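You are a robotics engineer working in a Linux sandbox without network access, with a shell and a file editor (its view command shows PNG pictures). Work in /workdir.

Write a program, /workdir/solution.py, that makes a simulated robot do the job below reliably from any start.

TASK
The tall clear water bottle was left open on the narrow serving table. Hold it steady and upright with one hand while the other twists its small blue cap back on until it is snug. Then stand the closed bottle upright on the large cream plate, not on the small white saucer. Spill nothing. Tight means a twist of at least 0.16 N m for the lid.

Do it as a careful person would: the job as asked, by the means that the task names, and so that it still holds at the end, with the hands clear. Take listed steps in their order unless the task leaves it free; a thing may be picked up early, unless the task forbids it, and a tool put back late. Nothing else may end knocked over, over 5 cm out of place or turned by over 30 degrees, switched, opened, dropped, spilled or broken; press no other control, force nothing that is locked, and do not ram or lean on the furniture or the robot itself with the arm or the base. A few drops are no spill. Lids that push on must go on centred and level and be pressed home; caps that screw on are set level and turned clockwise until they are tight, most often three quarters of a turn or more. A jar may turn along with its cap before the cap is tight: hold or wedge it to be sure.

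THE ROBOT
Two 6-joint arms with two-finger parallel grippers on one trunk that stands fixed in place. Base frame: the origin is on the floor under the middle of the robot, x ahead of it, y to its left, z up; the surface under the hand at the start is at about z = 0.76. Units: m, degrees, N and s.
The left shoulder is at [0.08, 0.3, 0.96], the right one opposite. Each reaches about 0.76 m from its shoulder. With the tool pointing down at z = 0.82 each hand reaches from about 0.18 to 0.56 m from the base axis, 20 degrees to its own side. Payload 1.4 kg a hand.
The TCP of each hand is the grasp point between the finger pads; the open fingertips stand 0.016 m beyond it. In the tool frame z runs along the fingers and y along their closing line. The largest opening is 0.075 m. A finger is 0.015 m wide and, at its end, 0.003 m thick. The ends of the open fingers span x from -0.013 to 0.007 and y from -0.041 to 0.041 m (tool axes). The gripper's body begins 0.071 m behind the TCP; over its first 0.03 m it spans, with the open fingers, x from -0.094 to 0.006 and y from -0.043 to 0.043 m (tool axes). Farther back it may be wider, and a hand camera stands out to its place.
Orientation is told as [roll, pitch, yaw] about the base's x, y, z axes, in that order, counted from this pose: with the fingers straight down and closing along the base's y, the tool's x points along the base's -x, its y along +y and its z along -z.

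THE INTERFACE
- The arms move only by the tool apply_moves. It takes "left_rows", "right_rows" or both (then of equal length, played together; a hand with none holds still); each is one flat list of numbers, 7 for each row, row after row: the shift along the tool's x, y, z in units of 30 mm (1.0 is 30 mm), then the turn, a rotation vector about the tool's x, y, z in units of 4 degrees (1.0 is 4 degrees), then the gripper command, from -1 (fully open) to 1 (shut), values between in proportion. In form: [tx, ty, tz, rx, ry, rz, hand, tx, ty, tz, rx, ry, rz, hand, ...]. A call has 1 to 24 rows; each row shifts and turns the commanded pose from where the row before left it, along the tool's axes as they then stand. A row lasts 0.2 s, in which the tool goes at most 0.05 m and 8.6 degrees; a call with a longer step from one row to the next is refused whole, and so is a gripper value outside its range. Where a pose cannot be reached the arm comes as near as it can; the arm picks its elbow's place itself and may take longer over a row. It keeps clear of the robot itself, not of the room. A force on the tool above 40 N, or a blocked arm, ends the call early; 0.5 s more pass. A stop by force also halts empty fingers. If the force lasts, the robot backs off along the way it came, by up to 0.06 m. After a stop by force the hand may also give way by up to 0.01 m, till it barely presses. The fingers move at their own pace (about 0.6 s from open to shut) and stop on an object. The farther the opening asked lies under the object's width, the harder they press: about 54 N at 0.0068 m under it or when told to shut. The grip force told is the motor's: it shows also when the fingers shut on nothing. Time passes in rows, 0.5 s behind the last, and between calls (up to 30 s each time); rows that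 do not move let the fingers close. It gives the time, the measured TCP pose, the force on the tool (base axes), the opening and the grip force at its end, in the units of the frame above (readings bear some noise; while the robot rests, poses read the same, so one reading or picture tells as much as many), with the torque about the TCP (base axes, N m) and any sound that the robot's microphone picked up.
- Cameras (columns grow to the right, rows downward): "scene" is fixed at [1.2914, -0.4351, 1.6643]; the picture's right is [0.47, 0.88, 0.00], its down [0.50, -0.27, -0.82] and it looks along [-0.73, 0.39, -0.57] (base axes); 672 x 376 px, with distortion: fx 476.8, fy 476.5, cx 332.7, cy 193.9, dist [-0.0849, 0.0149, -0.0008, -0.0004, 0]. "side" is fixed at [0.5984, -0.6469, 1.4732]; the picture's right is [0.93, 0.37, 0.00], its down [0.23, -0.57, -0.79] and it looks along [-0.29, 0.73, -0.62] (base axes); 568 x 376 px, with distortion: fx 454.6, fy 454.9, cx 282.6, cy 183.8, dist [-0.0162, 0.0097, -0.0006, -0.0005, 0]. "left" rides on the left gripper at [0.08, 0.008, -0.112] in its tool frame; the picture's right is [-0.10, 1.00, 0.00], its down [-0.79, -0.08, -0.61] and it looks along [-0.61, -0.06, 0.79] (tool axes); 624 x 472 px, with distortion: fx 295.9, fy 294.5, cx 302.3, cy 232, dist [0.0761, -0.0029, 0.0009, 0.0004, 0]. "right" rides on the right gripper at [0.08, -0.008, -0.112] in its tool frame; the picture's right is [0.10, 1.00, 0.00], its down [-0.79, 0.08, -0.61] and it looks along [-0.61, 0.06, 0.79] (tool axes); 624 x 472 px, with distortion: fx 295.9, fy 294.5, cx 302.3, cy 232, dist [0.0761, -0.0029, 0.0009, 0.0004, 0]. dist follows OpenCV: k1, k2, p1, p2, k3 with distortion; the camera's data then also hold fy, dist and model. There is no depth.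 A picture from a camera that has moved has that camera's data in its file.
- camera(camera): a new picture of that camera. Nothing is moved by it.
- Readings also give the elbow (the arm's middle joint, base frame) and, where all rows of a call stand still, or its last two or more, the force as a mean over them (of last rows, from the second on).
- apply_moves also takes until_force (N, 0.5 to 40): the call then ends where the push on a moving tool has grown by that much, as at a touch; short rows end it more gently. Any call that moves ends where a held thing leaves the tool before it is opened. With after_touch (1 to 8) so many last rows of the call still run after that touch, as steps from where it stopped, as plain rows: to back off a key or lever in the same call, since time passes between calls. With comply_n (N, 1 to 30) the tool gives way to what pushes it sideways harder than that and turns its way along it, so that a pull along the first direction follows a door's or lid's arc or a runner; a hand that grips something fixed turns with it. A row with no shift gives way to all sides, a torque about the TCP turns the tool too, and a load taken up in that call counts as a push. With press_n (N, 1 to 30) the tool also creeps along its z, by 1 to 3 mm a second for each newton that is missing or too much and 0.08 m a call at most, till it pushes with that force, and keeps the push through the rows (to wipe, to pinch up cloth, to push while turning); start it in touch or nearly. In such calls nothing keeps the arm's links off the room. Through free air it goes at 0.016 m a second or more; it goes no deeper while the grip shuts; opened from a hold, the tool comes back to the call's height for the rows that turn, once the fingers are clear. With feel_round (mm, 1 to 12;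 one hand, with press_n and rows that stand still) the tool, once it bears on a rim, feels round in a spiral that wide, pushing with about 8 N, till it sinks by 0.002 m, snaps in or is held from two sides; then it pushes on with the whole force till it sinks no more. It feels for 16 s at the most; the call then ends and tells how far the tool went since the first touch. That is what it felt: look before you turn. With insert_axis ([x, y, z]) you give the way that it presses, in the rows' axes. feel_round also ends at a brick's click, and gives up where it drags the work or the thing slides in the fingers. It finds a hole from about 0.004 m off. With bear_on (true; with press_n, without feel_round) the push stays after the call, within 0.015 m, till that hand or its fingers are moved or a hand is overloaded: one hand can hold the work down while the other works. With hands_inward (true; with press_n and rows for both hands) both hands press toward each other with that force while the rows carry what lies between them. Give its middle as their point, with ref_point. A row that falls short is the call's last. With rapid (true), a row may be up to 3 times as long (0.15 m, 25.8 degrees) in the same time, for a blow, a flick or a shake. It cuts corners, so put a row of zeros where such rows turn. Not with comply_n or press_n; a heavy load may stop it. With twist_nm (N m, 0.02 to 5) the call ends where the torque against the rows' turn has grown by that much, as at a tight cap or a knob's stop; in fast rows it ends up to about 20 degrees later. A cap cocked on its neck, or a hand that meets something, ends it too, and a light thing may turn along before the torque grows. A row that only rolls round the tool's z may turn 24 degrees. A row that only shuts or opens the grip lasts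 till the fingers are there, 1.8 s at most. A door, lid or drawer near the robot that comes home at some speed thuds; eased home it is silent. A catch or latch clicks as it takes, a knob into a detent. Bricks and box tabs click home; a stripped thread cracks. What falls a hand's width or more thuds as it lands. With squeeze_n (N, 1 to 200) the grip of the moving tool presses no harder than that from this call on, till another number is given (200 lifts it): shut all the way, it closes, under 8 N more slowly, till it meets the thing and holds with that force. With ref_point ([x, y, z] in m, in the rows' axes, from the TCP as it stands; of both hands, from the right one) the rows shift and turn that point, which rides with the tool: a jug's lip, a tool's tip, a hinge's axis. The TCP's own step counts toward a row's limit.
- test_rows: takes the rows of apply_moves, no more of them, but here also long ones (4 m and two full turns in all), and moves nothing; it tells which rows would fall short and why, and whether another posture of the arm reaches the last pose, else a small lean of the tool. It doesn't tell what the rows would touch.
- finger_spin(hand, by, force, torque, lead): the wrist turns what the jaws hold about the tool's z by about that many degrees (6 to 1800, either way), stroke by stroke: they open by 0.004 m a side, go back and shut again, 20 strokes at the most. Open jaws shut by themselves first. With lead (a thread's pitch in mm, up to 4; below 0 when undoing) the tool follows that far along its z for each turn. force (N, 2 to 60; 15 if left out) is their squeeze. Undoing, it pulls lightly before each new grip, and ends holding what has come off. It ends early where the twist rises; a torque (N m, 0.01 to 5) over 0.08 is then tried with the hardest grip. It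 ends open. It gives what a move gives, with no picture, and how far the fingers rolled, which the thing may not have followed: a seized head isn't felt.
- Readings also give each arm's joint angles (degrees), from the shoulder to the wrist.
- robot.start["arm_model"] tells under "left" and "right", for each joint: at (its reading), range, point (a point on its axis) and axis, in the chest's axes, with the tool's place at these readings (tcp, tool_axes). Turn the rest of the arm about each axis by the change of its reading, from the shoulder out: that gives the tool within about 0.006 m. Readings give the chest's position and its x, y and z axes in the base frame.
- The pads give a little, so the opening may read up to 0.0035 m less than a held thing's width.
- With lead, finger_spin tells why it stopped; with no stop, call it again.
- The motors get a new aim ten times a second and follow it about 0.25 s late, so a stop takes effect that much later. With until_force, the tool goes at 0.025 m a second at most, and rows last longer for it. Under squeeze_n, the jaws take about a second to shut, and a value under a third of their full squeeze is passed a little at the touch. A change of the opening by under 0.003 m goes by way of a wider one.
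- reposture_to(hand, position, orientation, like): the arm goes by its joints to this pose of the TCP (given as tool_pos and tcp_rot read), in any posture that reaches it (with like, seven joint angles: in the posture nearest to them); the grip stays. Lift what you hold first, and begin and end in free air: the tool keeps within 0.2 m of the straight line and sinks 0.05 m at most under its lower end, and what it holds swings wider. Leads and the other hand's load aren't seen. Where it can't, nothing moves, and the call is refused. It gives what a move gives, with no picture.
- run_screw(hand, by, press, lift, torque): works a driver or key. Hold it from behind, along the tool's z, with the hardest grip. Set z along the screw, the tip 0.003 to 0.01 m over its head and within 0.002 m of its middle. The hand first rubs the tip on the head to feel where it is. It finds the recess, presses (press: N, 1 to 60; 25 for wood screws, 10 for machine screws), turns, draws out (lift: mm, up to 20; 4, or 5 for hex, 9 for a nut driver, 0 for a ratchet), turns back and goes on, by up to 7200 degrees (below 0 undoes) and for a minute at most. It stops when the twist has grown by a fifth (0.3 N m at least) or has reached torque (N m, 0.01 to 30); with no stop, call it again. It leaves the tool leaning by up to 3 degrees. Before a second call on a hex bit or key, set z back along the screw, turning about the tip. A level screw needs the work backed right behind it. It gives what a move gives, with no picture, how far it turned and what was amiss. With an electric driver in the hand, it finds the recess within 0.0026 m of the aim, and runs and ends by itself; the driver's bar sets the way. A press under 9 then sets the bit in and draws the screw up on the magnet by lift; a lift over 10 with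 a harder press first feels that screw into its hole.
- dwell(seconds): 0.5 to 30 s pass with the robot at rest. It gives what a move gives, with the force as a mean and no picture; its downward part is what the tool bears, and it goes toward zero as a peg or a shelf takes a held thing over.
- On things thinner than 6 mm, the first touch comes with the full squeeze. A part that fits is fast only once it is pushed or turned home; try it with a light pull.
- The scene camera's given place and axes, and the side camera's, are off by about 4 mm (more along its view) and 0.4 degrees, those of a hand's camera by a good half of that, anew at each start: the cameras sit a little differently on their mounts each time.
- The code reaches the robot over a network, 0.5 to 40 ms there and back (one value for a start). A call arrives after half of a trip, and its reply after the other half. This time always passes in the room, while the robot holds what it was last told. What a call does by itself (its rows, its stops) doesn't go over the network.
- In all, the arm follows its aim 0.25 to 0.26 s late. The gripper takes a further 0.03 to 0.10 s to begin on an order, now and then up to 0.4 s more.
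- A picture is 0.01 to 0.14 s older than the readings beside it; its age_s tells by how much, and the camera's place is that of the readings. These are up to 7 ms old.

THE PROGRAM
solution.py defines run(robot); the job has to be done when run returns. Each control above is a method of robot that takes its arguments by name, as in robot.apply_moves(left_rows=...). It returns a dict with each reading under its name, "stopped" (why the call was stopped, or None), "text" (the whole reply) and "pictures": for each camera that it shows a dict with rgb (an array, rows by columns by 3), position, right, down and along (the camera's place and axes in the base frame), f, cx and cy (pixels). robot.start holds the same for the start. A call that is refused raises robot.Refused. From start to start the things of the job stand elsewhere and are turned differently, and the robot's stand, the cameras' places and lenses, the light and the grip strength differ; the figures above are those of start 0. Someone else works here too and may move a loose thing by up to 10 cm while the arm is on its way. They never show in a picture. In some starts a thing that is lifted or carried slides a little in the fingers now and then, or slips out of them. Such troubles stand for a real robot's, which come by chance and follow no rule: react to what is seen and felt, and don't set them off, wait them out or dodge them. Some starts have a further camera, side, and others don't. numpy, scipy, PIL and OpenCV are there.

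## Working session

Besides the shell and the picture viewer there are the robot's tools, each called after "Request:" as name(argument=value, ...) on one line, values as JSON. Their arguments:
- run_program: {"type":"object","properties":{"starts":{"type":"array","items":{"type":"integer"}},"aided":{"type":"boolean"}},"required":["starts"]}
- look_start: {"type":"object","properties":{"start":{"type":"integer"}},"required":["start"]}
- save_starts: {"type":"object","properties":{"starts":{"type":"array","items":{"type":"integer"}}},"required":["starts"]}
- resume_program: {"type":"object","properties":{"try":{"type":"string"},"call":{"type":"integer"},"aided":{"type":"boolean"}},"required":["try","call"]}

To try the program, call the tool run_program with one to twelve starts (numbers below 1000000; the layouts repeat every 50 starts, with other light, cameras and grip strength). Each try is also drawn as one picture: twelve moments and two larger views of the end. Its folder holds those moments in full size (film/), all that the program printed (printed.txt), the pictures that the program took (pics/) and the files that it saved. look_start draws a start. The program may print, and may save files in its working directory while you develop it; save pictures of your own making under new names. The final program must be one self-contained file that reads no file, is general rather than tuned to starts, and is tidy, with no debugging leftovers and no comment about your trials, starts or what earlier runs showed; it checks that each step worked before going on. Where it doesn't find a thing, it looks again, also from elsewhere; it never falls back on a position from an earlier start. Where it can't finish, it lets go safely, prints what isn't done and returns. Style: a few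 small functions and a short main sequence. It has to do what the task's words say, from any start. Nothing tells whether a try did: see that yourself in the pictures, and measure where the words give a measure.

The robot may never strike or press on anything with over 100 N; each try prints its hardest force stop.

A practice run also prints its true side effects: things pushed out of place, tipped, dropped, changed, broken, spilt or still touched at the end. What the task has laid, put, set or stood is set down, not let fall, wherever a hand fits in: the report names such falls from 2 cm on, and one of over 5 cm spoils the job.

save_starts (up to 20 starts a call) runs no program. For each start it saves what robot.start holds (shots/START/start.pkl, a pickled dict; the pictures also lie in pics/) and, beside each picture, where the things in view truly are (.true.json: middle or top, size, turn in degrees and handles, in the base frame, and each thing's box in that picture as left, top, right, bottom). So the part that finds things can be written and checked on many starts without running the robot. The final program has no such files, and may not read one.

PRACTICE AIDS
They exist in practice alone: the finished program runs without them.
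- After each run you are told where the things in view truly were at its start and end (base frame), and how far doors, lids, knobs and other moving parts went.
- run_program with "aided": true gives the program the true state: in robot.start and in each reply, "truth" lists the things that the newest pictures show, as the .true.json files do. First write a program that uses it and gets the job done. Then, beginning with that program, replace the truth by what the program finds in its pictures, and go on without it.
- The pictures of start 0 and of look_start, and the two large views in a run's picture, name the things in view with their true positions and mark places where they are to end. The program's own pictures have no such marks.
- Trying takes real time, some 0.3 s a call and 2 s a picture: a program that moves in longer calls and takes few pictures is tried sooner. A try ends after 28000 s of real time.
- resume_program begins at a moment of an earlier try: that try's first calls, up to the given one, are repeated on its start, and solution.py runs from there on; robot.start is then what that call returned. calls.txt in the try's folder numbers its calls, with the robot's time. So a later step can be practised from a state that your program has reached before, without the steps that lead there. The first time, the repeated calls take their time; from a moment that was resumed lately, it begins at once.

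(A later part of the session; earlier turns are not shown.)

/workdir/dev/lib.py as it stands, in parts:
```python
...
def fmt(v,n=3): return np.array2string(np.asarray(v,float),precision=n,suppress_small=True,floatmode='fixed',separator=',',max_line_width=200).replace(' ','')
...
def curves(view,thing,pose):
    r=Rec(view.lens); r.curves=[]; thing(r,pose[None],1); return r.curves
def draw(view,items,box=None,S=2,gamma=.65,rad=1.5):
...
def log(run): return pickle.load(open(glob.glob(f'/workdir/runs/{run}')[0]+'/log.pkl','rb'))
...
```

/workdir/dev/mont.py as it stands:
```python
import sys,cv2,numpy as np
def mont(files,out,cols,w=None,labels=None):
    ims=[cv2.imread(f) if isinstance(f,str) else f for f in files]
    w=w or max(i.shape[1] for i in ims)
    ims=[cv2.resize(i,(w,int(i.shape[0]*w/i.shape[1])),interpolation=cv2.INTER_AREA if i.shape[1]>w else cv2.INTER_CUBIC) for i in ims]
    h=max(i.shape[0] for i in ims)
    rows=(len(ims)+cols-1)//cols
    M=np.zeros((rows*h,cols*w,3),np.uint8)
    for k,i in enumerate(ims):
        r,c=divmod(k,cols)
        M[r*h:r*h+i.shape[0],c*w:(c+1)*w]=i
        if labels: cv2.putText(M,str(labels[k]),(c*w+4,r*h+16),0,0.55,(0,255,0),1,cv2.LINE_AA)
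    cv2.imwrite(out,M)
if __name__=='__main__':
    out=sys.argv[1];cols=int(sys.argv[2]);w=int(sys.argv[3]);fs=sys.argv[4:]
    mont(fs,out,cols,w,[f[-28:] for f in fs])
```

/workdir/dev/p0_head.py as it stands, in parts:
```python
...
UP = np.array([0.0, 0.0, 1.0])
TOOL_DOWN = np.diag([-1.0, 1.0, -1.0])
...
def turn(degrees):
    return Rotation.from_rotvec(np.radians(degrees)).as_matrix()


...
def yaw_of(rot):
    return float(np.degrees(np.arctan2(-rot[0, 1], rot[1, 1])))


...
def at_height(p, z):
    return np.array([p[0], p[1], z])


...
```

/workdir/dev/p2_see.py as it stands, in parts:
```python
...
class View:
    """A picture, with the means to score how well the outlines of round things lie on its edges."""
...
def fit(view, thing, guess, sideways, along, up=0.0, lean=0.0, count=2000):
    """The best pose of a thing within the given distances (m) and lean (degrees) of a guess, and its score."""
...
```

```bash
cd /workdir/dev; cat > t93.py <<'P'
from lib import *
PINCH, FINGERTIP = np.array([-0.002, 0, 0.008]), np.array([0.007, 0, 0.016])
def pinch(foot, rot, clearance): return at_height(foot - rot @ PINCH, foot[2] + clearance - (rot @ FINGERTIP)[2])
ims=[];lab=[]
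for r,ii in (('070_start6003',[44,47,49,54]),('070_start6000',None),('070_start6001',None),('069_start403',None),('069_start3603',None)):
    L=log(r)
    if ii is None:
        rg=[i for i,l in enumerate(L) if l[0]=='regrip']; ii=[rg[0]-1,rg[-1]]
    for i in ii:
        who,cam,rep=L[i]; q=rep['reply']; v=View(rep['pictures'][cam]); R=Rotation.from_euler('xyz',q[cam+'_tcp_rot'],degrees=True).as_matrix()@TOOL_DOWN; pos=np.array(q[cam+'_tool_pos'])
        g=pos-pinch(np.zeros(3),R,-.005)
        pose,score=fit(v,neck_capped,np.r_[g,0,0],.012,.012,.012,count=2000)
        ax=turn(yaw_of(R)*UP)
        ims.append(draw(v,[(curves(v,neck_capped,pose),(0,255,255))],(235,120,375,260),S=4,rad=1.5)); lab.append(f"{r[9:]} {i} {score:.2f} {fmt((pose[:3]-g)@ax*1e3,0)}")
mont(ims,'o.png',4,480,lab)
P
python t93.py
```

```text
(no output)
```

View /workdir/dev/o.png

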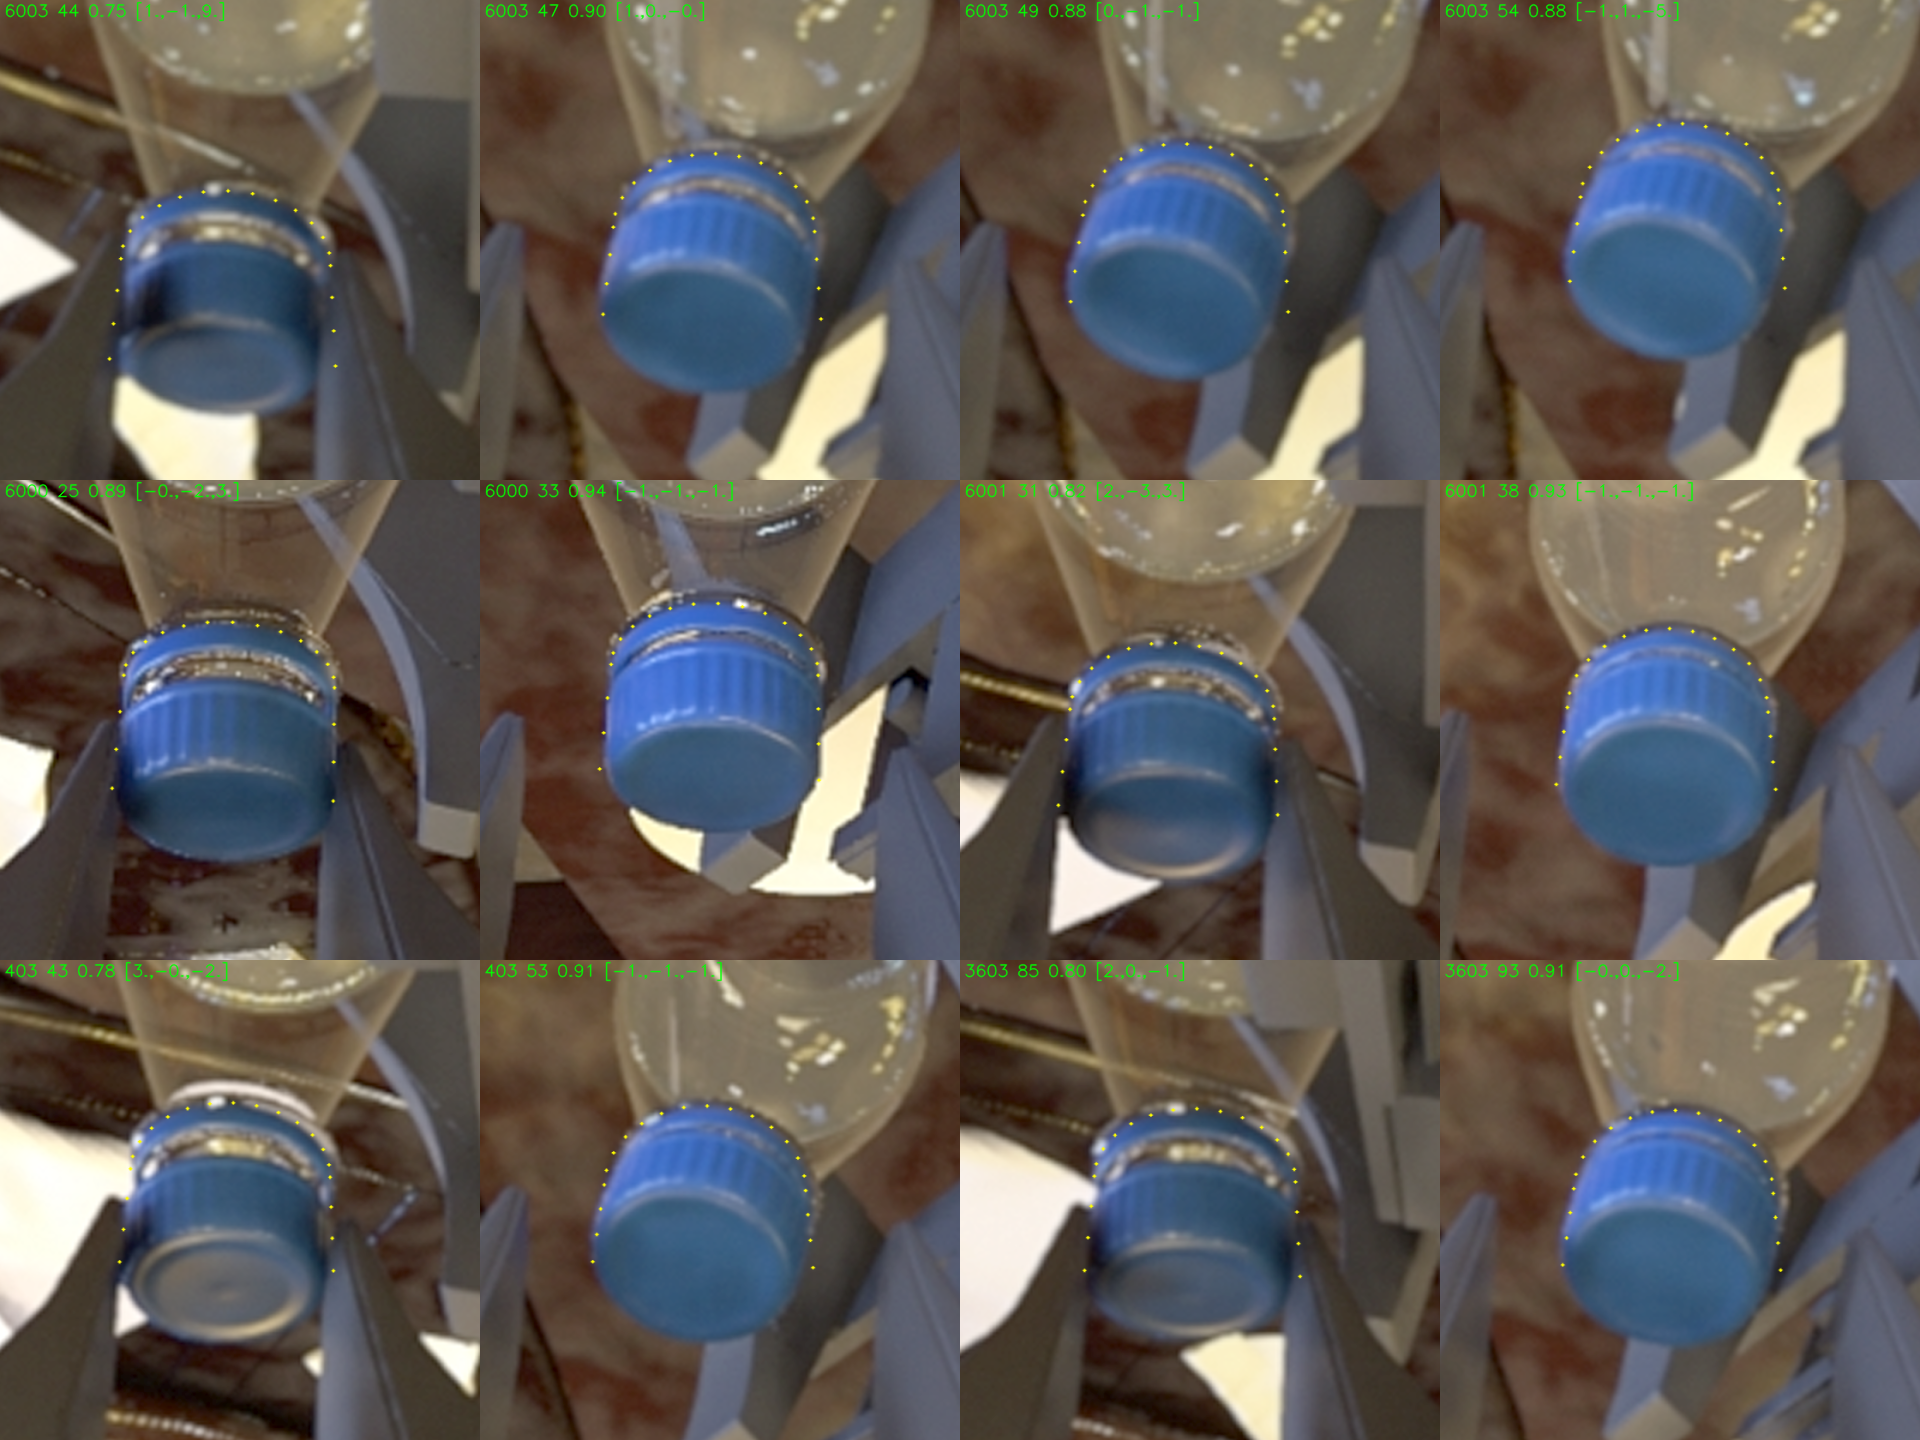

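```bash
cd /workdir/dev; python - <<'P'
from lib import *
C,S=pickle.load(open('/workdir/runs/070_start6003/calls.pkl','rb'))
for n,who,name,k,r in C:
    if 158<=n<=190 or n in(212,214,215,216,217,218,346,348,349,350):
        T={t['name']:t for t in r.get('truth') or []}
        print(n,who,len(k.get('right_rows',[]))//7,r['right_tool_pos'],r['right_tcp_rot'],'gap',r['right_finger_gap'],'F',r['right_wrist_force'],'J',r['right_joint angles'][1:],'L',r['left_tool_pos'],r['left_tcp_rot'],T.get('lid',{}).get('centre'))
P
cat /workdir/runs/071_start6013/notes.txt | tail -52
```

```text
158 land 2 [0.4299, -0.1553, 0.977] [0.4, -16.3, 22.6] gap 0.0288 F [4.2, 1.5, 5.7] J [22.3, 0.0, 77.9, 63.5, 89.1, -1.4] L [0.4302, -0.1456, 0.882] [3.3, -79.3, -52.3] [0.444, -0.138, 0.973]
160 swing 7 [0.4288, -0.1523, 0.9772] [1.0, -16.9, -17.1] gap 0.029 F [-0.5, 2.0, 2.3] J [22.5, 0.0, 77.4, 66.2, 99.8, 37.8] L [0.4289, -0.1472, 0.883] [11.4, -79.2, -61.0] [0.443, -0.145, 0.973]
161 stroke 1 [0.4283, -0.1517, 0.977] [1.1, -17.0, -16.7] gap 0.029 F [5.5, 3.2, 1.5] J [22.3, 0.0, 77.7, 65.9, 99.7, 37.5] L [0.4291, -0.1471, 0.8828] [11.4, -79.2, -61.0] [0.443, -0.145, 0.973]
162 stroke 1 [0.4281, -0.1515, 0.977] [1.1, -17.0, -16.9] gap 0.0529 F [4.7, 1.2, 0.7] J [22.3, 0.0, 77.7, 66.0, 99.8, 37.7] L [0.4292, -0.147, 0.8828] [10.5, -79.2, -60.0] [0.443, -0.145, 0.973]
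163 regrip 3 [0.4278, -0.1527, 0.9955] [0.0, -12.4, -16.8] gap 0.0529 F [-8.4, -2.4, -3.8] J [27.3, 0.0, 65.9, 76.9, 97.5, 37.3] L [0.4292, -0.147, 0.8828] [10.1, -79.2, -59.6] [0.444, -0.144, 0.973]
164 swing 13 [0.4302, -0.1595, 0.9948] [-0.1, -12.0, 65.9] gap 0.0529 F [-2.3, -1.7, -2.4] J [27.6, 0.0, 65.7, 77.9, 81.8, -43.6] L [0.4293, -0.1469, 0.8827] [9.1, -79.2, -58.4] [0.444, -0.144, 0.973]
166 regrip 3 [0.4311, -0.163, 0.9858] [0.0, -11.7, 66.2] gap 0.0529 F [6.3, 2.9, 2.7] J [27.4, 0.0, 68.0, 76.2, 81.8, -44.3] L [0.4292, -0.1469, 0.8827] [9.0, -79.2, -58.3] [0.444, -0.144, 0.973]
167 regrip 1 [0.4325, -0.1642, 0.9862] [-0.1, -11.7, 66.2] gap 0.0529 F [-7.3, -1.1, -3.3] J [27.6, 0.0, 67.6, 76.3, 81.8, -44.5] L [0.4293, -0.1469, 0.8827] [8.9, -79.3, -58.2] [0.444, -0.144, 0.973]
168 regrip 1 [0.4355, -0.1632, 0.9847] [-0.3, -12.3, 66.0] gap 0.0529 F [-2.7, -1.5, -1.5] J [27.9, 0.0, 67.6, 75.6, 81.5, -44.5] L [0.4293, -0.1469, 0.8827] [8.9, -79.3, -58.2] [0.444, -0.144, 0.973]
170 regrip 2 [0.4326, -0.1644, 0.9848] [0.1, -11.8, 66.3] gap 0.0529 F [1.7, 0.7, -0.3] J [27.8, 0.0, 67.8, 76.3, 81.5, -44.8] L [0.4292, -0.1469, 0.8827] [8.8, -79.3, -58.1] [0.444, -0.144, 0.973]
171 regrip 1 [0.4355, -0.1636, 0.987] [-0.3, -12.1, 66.3] gap 0.0529 F [-4.6, -1.8, -1.9] J [28.0, 0.0, 66.8, 76.4, 81.6, -44.8] L [0.4293, -0.1469, 0.8827] [8.7, -79.3, -58.0] [0.444, -0.144, 0.973]
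172 regrip 1 [0.4368, -0.165, 0.9862] [-0.3, -12.1, 66.3] gap 0.0529 F [-8.2, -3.1, -4.7] J [28.3, 0.0, 66.6, 76.4, 81.6, -45.0] L [0.4293, -0.1468, 0.8827] [8.6, -79.3, -57.9] [0.444, -0.144, 0.973]
173 regrip 1 [0.4384, -0.1647, 0.9843] [0.2, -12.1, 66.0] gap 0.0529 F [-3.1, -0.1, -1.5] J [29.0, 0.0, 65.9, 76.7, 81.2, -45.0] L [0.4293, -0.1469, 0.8827] [8.6, -79.3, -57.8] [0.444, -0.144, 0.973]
175 regrip 1 [0.4385, -0.1647, 0.9843] [0.2, -12.1, 66.1] gap 0.0302 F [-2.5, 0.1, 0.7] J [29.0, 0.0, 65.9, 76.7, 81.2, -45.0] L [0.4293, -0.1469, 0.8827] [8.5, -79.3, -57.8] [0.444, -0.144, 0.973]
176 swing 15 [0.4336, -0.1624, 0.9826] [0.8, -12.9, -26.8] gap 0.0303 F [0.2, 1.4, 1.5] J [26.5, 0.0, 70.1, 73.8, 98.7, 45.4] L [0.4285, -0.1481, 0.8838] [20.4, -78.9, -70.5] [0.442, -0.156, 0.973]
177 stroke 1 [0.4324, -0.1622, 0.9826] [1.2, -13.3, -26.4] gap 0.0303 F [6.5, 3.1, 3.0] J [25.6, 0.0, 71.6, 72.7, 98.7, 45.0] L [0.4284, -0.1483, 0.8838] [21.2, -78.8, -71.3] [0.442, -0.156, 0.973]
178 stroke 1 [0.431, -0.1624, 0.9823] [0.9, -13.1, -26.4] gap 0.0524 F [3.9, 1.5, 1.4] J [25.6, 0.0, 71.5, 73.0, 98.7, 45.1] L [0.4293, -0.1475, 0.8835] [12.8, -79.3, -62.2] [0.446, -0.152, 0.973]
179 regrip 2 [0.4299, -0.1619, 0.9965] [0.4, -12.6, -26.2] gap 0.0524 F [-5.0, -2.3, -2.1] J [26.7, 0.0, 66.6, 77.5, 98.7, 45.1] L [0.4294, -0.1475, 0.8835] [12.1, -79.3, -61.4] [0.446, -0.152, 0.973]
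180 swing 15 [0.4329, -0.1678, 0.9953] [-0.5, -12.2, 65.9] gap 0.0524 F [-7.4, -3.5, -4.5] J [27.2, 0.0, 66.2, 77.7, 81.7, -44.7] L [0.4294, -0.1474, 0.8835] [10.9, -79.4, -60.1] [0.447, -0.151, 0.973]
182 regrip 2 [0.4318, -0.1718, 0.9858] [0.0, -11.6, 66.1] gap 0.0524 F [2.4, 1.7, 1.8] J [27.0, 0.0, 68.6, 76.3, 81.7, -45.5] L [0.4294, -0.1474, 0.8835] [10.7, -79.4, -59.9] [0.447, -0.151, 0.973]
183 regrip 1 [0.4335, -0.1722, 0.9865] [0.0, -11.9, 66.4] gap 0.0524 F [-8.0, -2.3, -4.0] J [27.2, 0.0, 68.1, 76.4, 81.4, -46.0] L [0.4294, -0.1474, 0.8834] [10.6, -79.4, -59.8] [0.447, -0.151, 0.973]
184 regrip 1 [0.4382, -0.1712, 0.9866] [-0.2, -12.0, 66.5] gap 0.0524 F [-4.5, -0.7, -3.2] J [28.1, 0.0, 66.8, 76.6, 81.4, -46.0] L [0.4294, -0.1474, 0.8834] [10.5, -79.4, -59.7] [0.447, -0.151, 0.973]
185 regrip 1 [0.4392, -0.1706, 0.9864] [-0.3, -12.4, 66.2] gap 0.0524 F [-1.4, -0.1, 0.6] J [28.1, 0.0, 66.9, 76.2, 81.3, -45.8] L [0.4294, -0.1474, 0.8834] [10.4, -79.4, -59.6] [0.447, -0.151, 0.973]
187 regrip 1 [0.4359, -0.1682, 0.9903] [0.3, -13.0, 66.2] gap 0.0002 F [3.1, 2.1, 4.3] J [27.7, 0.0, 66.5, 76.9, 80.4, -45.7] L [0.4296, -0.1475, 0.8837] [5.9, -79.5, -55.0] [0.451, -0.151, 0.972]
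188 back_off 1 [0.4377, -0.1683, 0.9863] [0.6, -12.6, 66.2] gap 0.0528 F [-3.5, -0.3, -1.2] J [28.5, 0.0, 66.3, 76.9, 80.5, -45.8] L [0.4296, -0.1475, 0.8837] [5.9, -79.5, -54.9] [0.451, -0.151, 0.972]
189 park 3 [0.4381, -0.1687, 1.0155] [0.4, -12.8, 66.2] gap 0.0528 F [-5.5, -1.0, -3.0] J [30.2, 0.0, 56.8, 84.4, 80.5, -45.9] L [0.4296, -0.1476, 0.8837] [5.9, -79.5, -54.9] [0.451, -0.151, 0.972]
190 park 3 [0.4408, -0.1691, 1.0475] [0.6, -24.2, 65.9] gap 0.0528 F [6.7, 1.6, 3.1] J [24.3, 0.0, 59.1, 81.0, 71.3, -47.6] L [0.4296, -0.1476, 0.8837] [5.9, -79.5, -55.0] [0.451, -0.151, 0.972]
212 regrip 1 [0.4461, -0.1698, 0.9889] [-0.3, -12.6, 70.2] gap 0.0528 F [0.1, 1.0, 0.1] J [30.0, 0.0, 63.3, 78.4, 80.5, -50.0] L [0.4294, -0.1478, 0.8837] [6.2, -79.5, -55.4] [0.451, -0.151, 0.972]
214 regrip 2 [0.4414, -0.1712, 0.9824] [0.5, -11.8, 70.1] gap 0.0528 F [6.4, 3.0, 2.4] J [29.7, 0.0, 65.4, 77.7, 80.6, -50.0] L [0.4294, -0.1478, 0.8837] [6.2, -79.5, -55.4] [0.451, -0.151, 0.972]
215 regrip 1 [0.4418, -0.1712, 0.9827] [0.2, -11.5, 70.2] gap 0.0528 F [0.9, -0.7, -1.6] J [29.7, 0.0, 65.3, 77.8, 81.0, -50.0] L [0.4294, -0.1478, 0.8837] [6.2, -79.5, -55.4] [0.451, -0.151, 0.972]
216 regrip 1 [0.4442, -0.1711, 0.9862] [-0.1, -12.1, 70.0] gap 0.0528 F [-7.6, -2.7, -4.0] J [29.9, 0.0, 64.2, 78.1, 80.7, -49.9] L [0.4295, -0.1477, 0.8837] [6.2, -79.5, -55.4] [0.451, -0.151, 0.972]
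217 regrip 1 [0.4446, -0.1701, 0.9873] [-0.3, -12.2, 70.2] gap 0.0528 F [-1.6, -0.1, -0.4] J [29.9, 0.0, 64.0, 78.1, 80.8, -49.9] L [0.4294, -0.1478, 0.8837] [6.2, -79.5, -55.4] [0.451, -0.151, 0.972]
218 regrip 1 [0.4435, -0.1679, 0.9911] [-0.3, -12.7, 70.2] gap 0.0 F [-1.8, 0.6, -1.0] J [29.6, 0.0, 63.5, 78.5, 80.4, -49.7] L [0.43, -0.1474, 0.884] [4.2, -79.6, -53.1] [0.454, -0.151, 0.972]
346 regrip 1 [0.4494, -0.1745, 0.9852] [-0.2, -12.1, 69.4] gap 0.0527 F [-2.7, -1.0, -0.5] J [30.8, 0.0, 63.1, 78.2, 80.8, -49.9] L [0.4299, -0.1479, 0.8845] [5.5, -79.6, -54.7] [0.456, -0.155, 0.971]
348 regrip 1 [0.4504, -0.1745, 0.9824] [-0.1, -11.9, 69.4] gap 0.0298 F [-0.4, -0.2, 0.3] J [31.2, 0.0, 63.1, 78.0, 80.9, -50.0] L [0.4299, -0.1479, 0.8845] [5.7, -79.6, -55.0] [0.456, -0.155, 0.971]
349 swing 15 [0.4437, -0.1749, 0.9875] [0.4, -11.2, 59.6] gap 0.0168 F [0.5, 0.7, 1.8] J [30.4, 0.0, 63.1, 78.2, 82.5, -40.2] L [0.4306, -0.1474, 0.885] [4.5, -79.7, -53.5] [0.457, -0.155, 0.971]
350 swing 1 [0.4398, -0.173, 0.9891] [1.2, -11.1, 57.0] gap 0.0002 F [4.5, 0.3, 5.0] J [30.2, 0.0, 63.1, 78.7, 82.2, -37.5] L [0.4312, -0.1467, 0.8846] [2.8, -79.7, -51.5] [0.459, -0.155, 0.971]
[239 p59] neck_capped 0.85 [-1.3,-0.6,0.8]
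[245 p59] stroke False 54.13 [0.16] 30.5 B[413,152,867]t2 C[414,148,971]t2y84
[250 p60] neck_capped 0.84 [2.0,-3.1,0.7]
[255 p61] neck_capped 0.84 [-0.4,2.0,-0.6]
[264 p61] stroke True 26.54 [-0.09,0.27,0.27,0.32,0.37,0.34,0.37,0.48] 30.5 B[412,152,867]t1 C[413,150,970]t1y58
[271 p63] plate [-3,4] [371,-443] B[412,152,867]t1 C[413,151,970]t1y59
[272 p63] carry 0 4.4 [2,-0,-1] lag [9,-3,20] 62.3 B[400,163,869]t7 C[412,165,971]t7y61
[273 p64] watch 0.79 37.2 0.0 true 36.8
[274 p64] carry 0 4.23 [4,0,-3] lag [6,-3,23] 62.3 B[401,164,904]t7 C[414,165,1006]t7y61
[275 p65] watch 0.79 37.1 37.2 true 36.8
[276 p65] carry 0.06 4.14 [4,0,-3] lag [7,-2,23] 62.3 B[409,201,904]t7 C[421,205,1007]t7y71
[277 p66] watch 0.7 37.4 37.2 true 37.1
[278 p66] carry 0.06 4.05 [2,1,-4] lag [9,-2,25] 62.3 B[412,241,903]t7 C[423,247,1006]t7y82
[279 p67] watch 0.75 36.9 37.2 true 37.2
[280 p67] carry 0.06 3.99 [1,-1,-4] lag [10,1,26] 61.2 B[409,280,901]t5 C[417,283,1004]t5y89
[281 p68] watch 0.82 38.6 37.2 true 38.5
[282 p68] carry 0.07 3.96 [0,-1,-5] lag [11,2,27] 61.2 B[403,320,900]t5 C[410,324,1003]t5y101
[283 p69] watch 0.85 38.8 37.2 true 39.1
[284 p69] carry 0.08 3.94 [2,-0,-4] lag [10,3,27] 61.2 B[395,359,901]t5 C[401,364,1004]t5y112
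[285 p70] watch 0.83 39.0 37.2 true 38.5
[286 p70] carry 0.08 3.91 [1,-2,-5] lag [10,5,29] 61.2 B[380,394,900]t5 C[386,400,1003]t5y124
[287 p71] watch 0.81 38.4 37.2 true 38.5
[288 p71] carry 0.09 3.92 [-0,-1,-6] lag [11,6,29] 61.2 B[361,429,899]t5 C[366,436,1002]t5y135
[289 p72] watch 0.8 38.8 37.2 true 39.1
[290 p72] carry 0.1 3.94 [1,-1,-6] lag [9,7,29] 60.7 B[339,460,898]t4 C[344,465,1001]t4y143
[291 p73] watch 0.84 38.6 37.2 true 39.6
[292 p73] carry 0.11 3.99 [-0,-0,-4] lag [10,7,26] 60.7 B[314,489,900]t3 C[317,494,1004]t3y155
[293 p74] watch 0.86 38.7 37.2 true 40.0
[294 p74] carry 0.12 3.94 [0,-1,-4] lag [8,9,25] 60.7 B[287,513,900]t3 C[290,518,1003]t3y166
[295 p75] watch 0.86 38.5 37.2 true 39.5
[296 p75] carry 0.14 3.91 [0,-3,-5] lag [7,10,24] 60.7 B[257,533,899]t3 C[259,539,1002]t3y178
[297 p76] watch 0.83 38.8 37.2 true 39.8
[298 p76] carry 0.17 3.9 [1,-2,-3] lag [5,10,21] 60.7 B[228,551,901]t3 C[228,556,1004]t3y-171
[299 p77] watch 0.86 38.9 37.2 true 39.6
[300 p77] carry 0.2 3.83 [-1,-2,-5] lag [5,10,20] 60.5 B[193,564,900]t3 C[194,570,1003]t3y-160
[301 p78] watch 0.88 38.9 37.2 true 39.2
[302 p78] carry 0.25 3.81 [-0,-3,-4] lag [3,10,18] 60.5 B[161,573,900]t3 C[160,578,1003]t3y-148
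[303 p79] watch 0.88 39.0 37.2 true 39.6
[304 p79] carry 0.33 3.8 [0,-3,-2] lag [1,9,15] 60.5 B[127,579,902]t2 C[125,584,1006]t2y-137
[305 p80] watch 0.9 38.8 37.2 true 39.4
[306 p80] carry 0.5 3.8 [1,-2,-2] lag [-1,8,14] 60.5 B[94,582,902]t2 C[91,586,1006]t2y-125
[307 p81] watch 0.91 38.7 37.2 true 39.5
[308 p81] TEXT bear ['stopped in row 6 (left hand): the held thing left the tool; ']
[308 p81] carry 1.0 3.8 [2,6,13] lag [0,0,0] 35.7 B[79,578,873]t1 C[77,580,977]t1y-109
[309 p81] SLID 91 25.9 B[82,574,874]t1 C[82,576,978]t1y-113
[310 p81] carry 0 3.8 [-2,-1,-3] lag [1,5,15] 25.3 B[85,564,912]t5 C[85,572,1015]t5y-115
[311 p81] carry 1.0 3.8 [-0,-1,-3] lag [-1,6,14] 25.3 B[72,562,912]t5 C[70,571,1016]t5y-110
[313 p83] plate [-1,2] [28,-34] B[72,562,912]t5 C[70,571,1016]t5y-110
[315 p83] set down [-1,-0,4] 84 25.4 B[72,562,875]t6 C[70,573,978]t6y-111
[319 p84] end 0.66 [1.800,0.000] [22,-36] B[66,560,874]t6 C[60,570,977]t6y-113
[325 p86] check False [-1,3] [-13,9] [10,-30]
[329 p88] time 402.4
```

```bash
cd /workdir/dev; ls; wc -l p0_head.py p1_arm.py p2_see.py p3_job.py; cat p0_head.py p1_arm.py
```

```text
a.txt
b.png
b.txt
bak1
bak2
bak3
bak4
bak5
bak6
bak7
bak8
bak9
base0.py
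build.sh
caps.pkl
crop.py
dbg.py
e1.py
e10.py
e11.py
e2.py
e3.py
e4.py
e5.py
e6.py
e7.py
e8.py
e9.py
f1.py
final.sh
final_v1.py
final_v2.py
geo.py
grid.py
hover.pkl
kin.py
lib.py
m1.py
m2.py
mont.py
neck.pkl
neck2_A100.pkl
neck2_S3.pkl
neck_A100.pkl
neck_A25.pkl
neck_A50.pkl
neck_L1.pkl
neck_N0.5.pkl
neck_N1.pkl
neck_S3.pkl
neck_S6.pkl
o.png
o2.png
p0_head.py
p1_arm.py
p2_see.py
p3_job.py
p3_old.py
pm.py
rect.py
sc0.png
sc1.png
sc2.png
sd0.png
seq.pkl
show.py
sight.pkl
sv0.pkl
sv1.pkl
t1.py
t10.py
t11.py
t12.py
t13.py
t14.py
t15.py
t16.py
t2.py
t20.py
t21.py
t22.py
t23.py
t24.py
t25.py
t26.py
t27.py
t28.py
t29.py
t3.py
t30.py
t31.py
t32.py
t33.py
t34.py
t35.py
t36.py
t37.py
t38.py
t39.py
t4.py
t40.py
t41.py
t42.py
t43.py
t44.py
t45.py
t46.py
t47.py
t48.py
t49.py
t5.py
t50.py
t51.py
t52.py
t53.py
t54.py
t55.py
t56.py
t57.py
t58.py
t59.py
t6.py
t60.py
t61.py
t62.py
t63.py
t64.py
t65.py
t66.py
t67.py
t68.py
t69.py
t7.py
t70.py
t70_0.pkl
t70_1.pkl
t71.py
t72.py
t73.py
t74.py
t75.py
t76.py
t76_0.pkl
t76_1.pkl
t77.py
t78.py
t79.py
t79_0.pkl
t79_1.pkl
t8.py
t80.py
t81.py
t81_0.pkl
t81_1.pkl
t82.py
t83.py
t84.py
t85.py
t86.py
t87.py
t88.py
t89.py
t9.py
t90.py
t91.py
t92.py
t92_0.pkl
t92_1.pkl
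t93.py
v1.py
watch.pkl
x_back.py
x_confirm.py
x_depth.py
x_force.py
x_hop.py
x_look.py
x_moved.py
x_off.py
x_side.py
x_test.py
x_tight.py
   57 p0_head.py
  132 p1_arm.py
  210 p2_see.py
  640 p3_job.py
 1039 total
"""Screw the cap onto the open water bottle, then stand the bottle on the large plate."""
from contextlib import suppress
from functools import lru_cache

import cv2
import numpy as np
from scipy.optimize import least_squares
from scipy.spatial.transform import Rotation

UP = np.array([0.0, 0.0, 1.0])
TOOL_DOWN = np.diag([-1.0, 1.0, -1.0])
TABLE = 0.76
JOINT_STIFFNESS = np.array([80, 80, 80, 10, 10, 10])


class Trouble(Exception):
    """A step that did not work."""


# ---------------------------------------------------------------- geometry

def unit(v):
    return v / (np.linalg.norm(v, axis=-1, keepdims=True) + 1e-12)


def turn(degrees):
    return Rotation.from_rotvec(np.radians(degrees)).as_matrix()


def angles(matrix):
    return np.degrees(Rotation.from_matrix(matrix).as_rotvec())


def facing(yaw, pitch):
    """Tool axes with the fingers heading along yaw and pointing pitch degrees below level."""
    return turn(yaw * UP) @ turn([0, pitch - 90, 0]) @ TOOL_DOWN


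def yaw_of(rot):
    return float(np.degrees(np.arctan2(-rot[0, 1], rot[1, 1])))


def pitch_of(rot):
    return float(np.degrees(np.arctan2(-rot[2, 2], -rot[2, 0])))


def heading(yaw):
    return turn(yaw * UP)[:, 0]


def at_height(p, z):
    return np.array([p[0], p[1], z])


def apart(a, b):
    return float(np.hypot(a[0] - b[0], a[1] - b[1]))


# ---------------------------------------------------------------- moving

class Arm:
    """One arm: keeps track of its commanded pose and commands only what its joints can reach."""

    def __init__(self, robot, name):
        self.robot, self.name, self.grip, self.load = robot, name, -1.0, 0.0
        self.first_height, self.grip_height, self.slips, self.missed_grips = 0.0, 0.0, 0, 0
        self.pitch, self.picked_at, self.table, self.slant = 90, None, TABLE, 0.0
        model, chest = robot.start["arm_model"][name], np.array(robot.start["chest position"])
        joints = [i for i, axis in enumerate(model["axis"]) if any(axis)]
        self.zero, limits, points, axes = (np.array(model[key], float)[joints] for key in ("at", "range", "point", "axis"))
        self.limits = np.array([limits[:, 0] + [3, 3, 36, 3, 3, 3], limits[:, 1] - 3])
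        self.points, self.axes = points + chest, unit(axes)
        self.tcp_zero = model["tcp"] + chest
        self.rot_zero = Rotation.from_matrix(np.transpose(model["tool_axes"])).as_matrix()
        self.base = at_height(self.points[0], 0)
        self.read(robot.start)
        self.aim, self.aim_rot = self.goal, self.goal_rot = self.pos, self.rot

    def read(self, reply):
        self.pos = np.array(reply[self.name + "_tool_pos"])
        self.rot = Rotation.from_euler("xyz", reply[self.name + "_tcp_rot"], degrees=True).as_matrix() @ TOOL_DOWN
        self.gap = reply[self.name + "_finger_gap"]
        self.force, self.moment = np.array(reply[self.name + "_wrist_force"]), np.array(reply[self.name + "_moment"])

    def bearing(self, p):
        return float(np.degrees(np.arctan2(p[1] - self.base[1], p[0] - self.base[0])))

    def polar(self, radius, yaw, z):
        return self.base + radius * heading(yaw) + z * UP

    def chain(self, joints):
        """Tool position, tool axes and Jacobian at these joint angles."""
        rot, shift, points, axes = np.eye(3), np.zeros(3), [], []
        for point, axis, step in zip(self.points, self.axes, turn(self.axes * (joints - self.zero)[:, None])):
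            points.append(rot @ point + shift)
            axes.append(rot @ axis)
            rot, shift = rot @ step, shift + rot @ (point - step @ point)
        tcp = rot @ self.tcp_zero + shift
        return tcp, rot @ self.rot_zero, np.c_[np.cross(axes, tcp - np.array(points)), axes].T

    def posture(self, pos, rot):
        """The joint angles that come nearest to a pose, and by how much (m) they miss it."""
        weights = np.array([1, 1, 1, 0.3, 0.3, 0.3])

        def miss(joints):
            reached, reached_rot, _ = self.chain(joints)
            return weights * np.r_[reached - pos, np.radians(angles(reached_rot @ rot.T))]

        swing = self.zero[0] + self.axes[0, 2] * (self.bearing(pos) - self.bearing(self.tcp_zero))
        fit = least_squares(miss, np.clip([swing, 35, 105, 0, 90, 0], *self.limits), bounds=self.limits, max_nfev=30,
                            jac=lambda joints: np.radians(weights[:, None] * self.chain(joints)[2]), gtol=1e-10)
        return fit.x, np.linalg.norm(fit.fun)

    def reaches(self, pos, rot, spare=4):
        joints, miss = self.posture(pos, rot)
        return miss < 0.001 and (np.abs(self.limits - joints) > spare).all()

    def play(self, poses, **options):
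        """Command a list of poses, one a row. Returns why the robot stopped early, or None."""
        for first in range(0, len(poses), 24):
            rows, aim, aim_rot = [], self.aim, self.aim_rot
            for pos, rot in poses[first:first + 24]:
                pos, rot, _ = self.chain(self.posture(pos, rot)[0])
                rows += [*(aim_rot.T @ (pos - aim) / 0.03), *(angles(aim_rot.T @ rot) / 4), self.grip]
                aim, aim_rot = pos, rot
            reply = self.robot.apply_moves(**{self.name + "_rows": [float(v) for v in rows]}, **options)
            self.read(reply)
            if "passed its limit" in reply["text"] and reply[self.name + "_joint angles"][3] < 48:
                self.limits[0, 2] = min(self.limits[0, 2] + 4, 50)  # with the elbow near straight, friction reads as force
            if reply["stopped"] or "out of reach" in reply["text"]:
                self.aim, self.aim_rot = self.pos, self.rot
                return reply["stopped"]
            self.aim, self.aim_rot = aim, aim_rot
        return None

    def arc(self, pos, rot, to_pos, to_rot):
        """The way between two poses round the arm's base: its length, its turn and the pose at a share of it."""
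        begin, end = (np.array([apart(p, self.base), self.bearing(p), p[2]]) for p in (pos, to_pos))
        swing = end[1] - begin[1]
        twist = angles(rot.T @ turn(-swing * UP) @ to_rot)
        return (np.linalg.norm((end - begin) * [1, np.radians(max(begin[0], end[0])), 1]),
                np.linalg.norm(rot @ twist + swing * UP),
                lambda share: (self.polar(*(begin + share * (end - begin))), turn(share * swing * UP) @ rot @ turn(share * twist)))

    def glide(self, pos, rot, speed=0.15, **options):
        """Ease the commanded pose to a new one."""
        length, degrees, along = self.arc(self.aim, self.aim_rot, pos, rot)
        count = int(1 + 1.5 * max(length / speed / 0.2, degrees / 7))
        t = np.arange(1, count + 1) / count
        return self.play([along(share) for share in t * t * (3 - 2 * t)], **options)

    def braced(self, pos, rot, load):
        """What to command so that the soft joints, giving way under a load (N), bring the tool to a pose."""
        jacobian = self.chain(self.posture(pos, rot)[0])[2]
        sag = jacobian @ (jacobian[2] * load / JOINT_STIFFNESS)
        return pos + sag[:3], turn(np.degrees(sag[3:])) @ rot

    def bear(self, poses, load):
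        """Go through poses with a load in the hand: pull a little harder than it needs, then leave a part of it to friction."""
        rows = [(self.aim, self.aim_rot)]
        for pos, rot in poses:
            length, _, along = self.arc(*rows[-1], *self.braced(pos, rot, 1.25 * load))
            rows += [along(share) for share in np.linspace(0, 1, int(length / 0.035) + 4)[1:]]
        self.goal, self.goal_rot, self.load = pos, rot, load
        return self.play(rows[1:] + [rows[-1], self.braced(pos, rot, 0.75 * load)])

    def move(self, pos, rot=None, **options):
        self.goal, self.goal_rot = pos, self.goal_rot if rot is None else rot
        if stop := self.glide(self.goal, self.goal_rot, **options):
            raise Trouble(stop)

    def reach(self, pos, rot=None, **options):
        """Go to a pose in free air and work off what friction has left of the way."""
        self.move(pos, rot, **options)
        for _ in range(3):
            shift, twist = pos - self.pos, angles(self.goal_rot @ self.rot.T)
            if np.linalg.norm(shift) < 0.0012 and np.linalg.norm(twist) < 0.7:
                break
            self.glide(self.aim + 0.8 * shift, turn(0.7 * twist) @ self.aim_rot)
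        if np.linalg.norm(pos - self.pos) > 0.012:
            raise Trouble(f"the {self.name} hand did not get to its place")

    def fingers(self, grip, **options):
        self.grip = grip
        self.play([(self.aim, self.aim_rot)], **options)

    def look(self):
        return View(self.robot.camera(camera=self.name)["pictures"][self.name])
```

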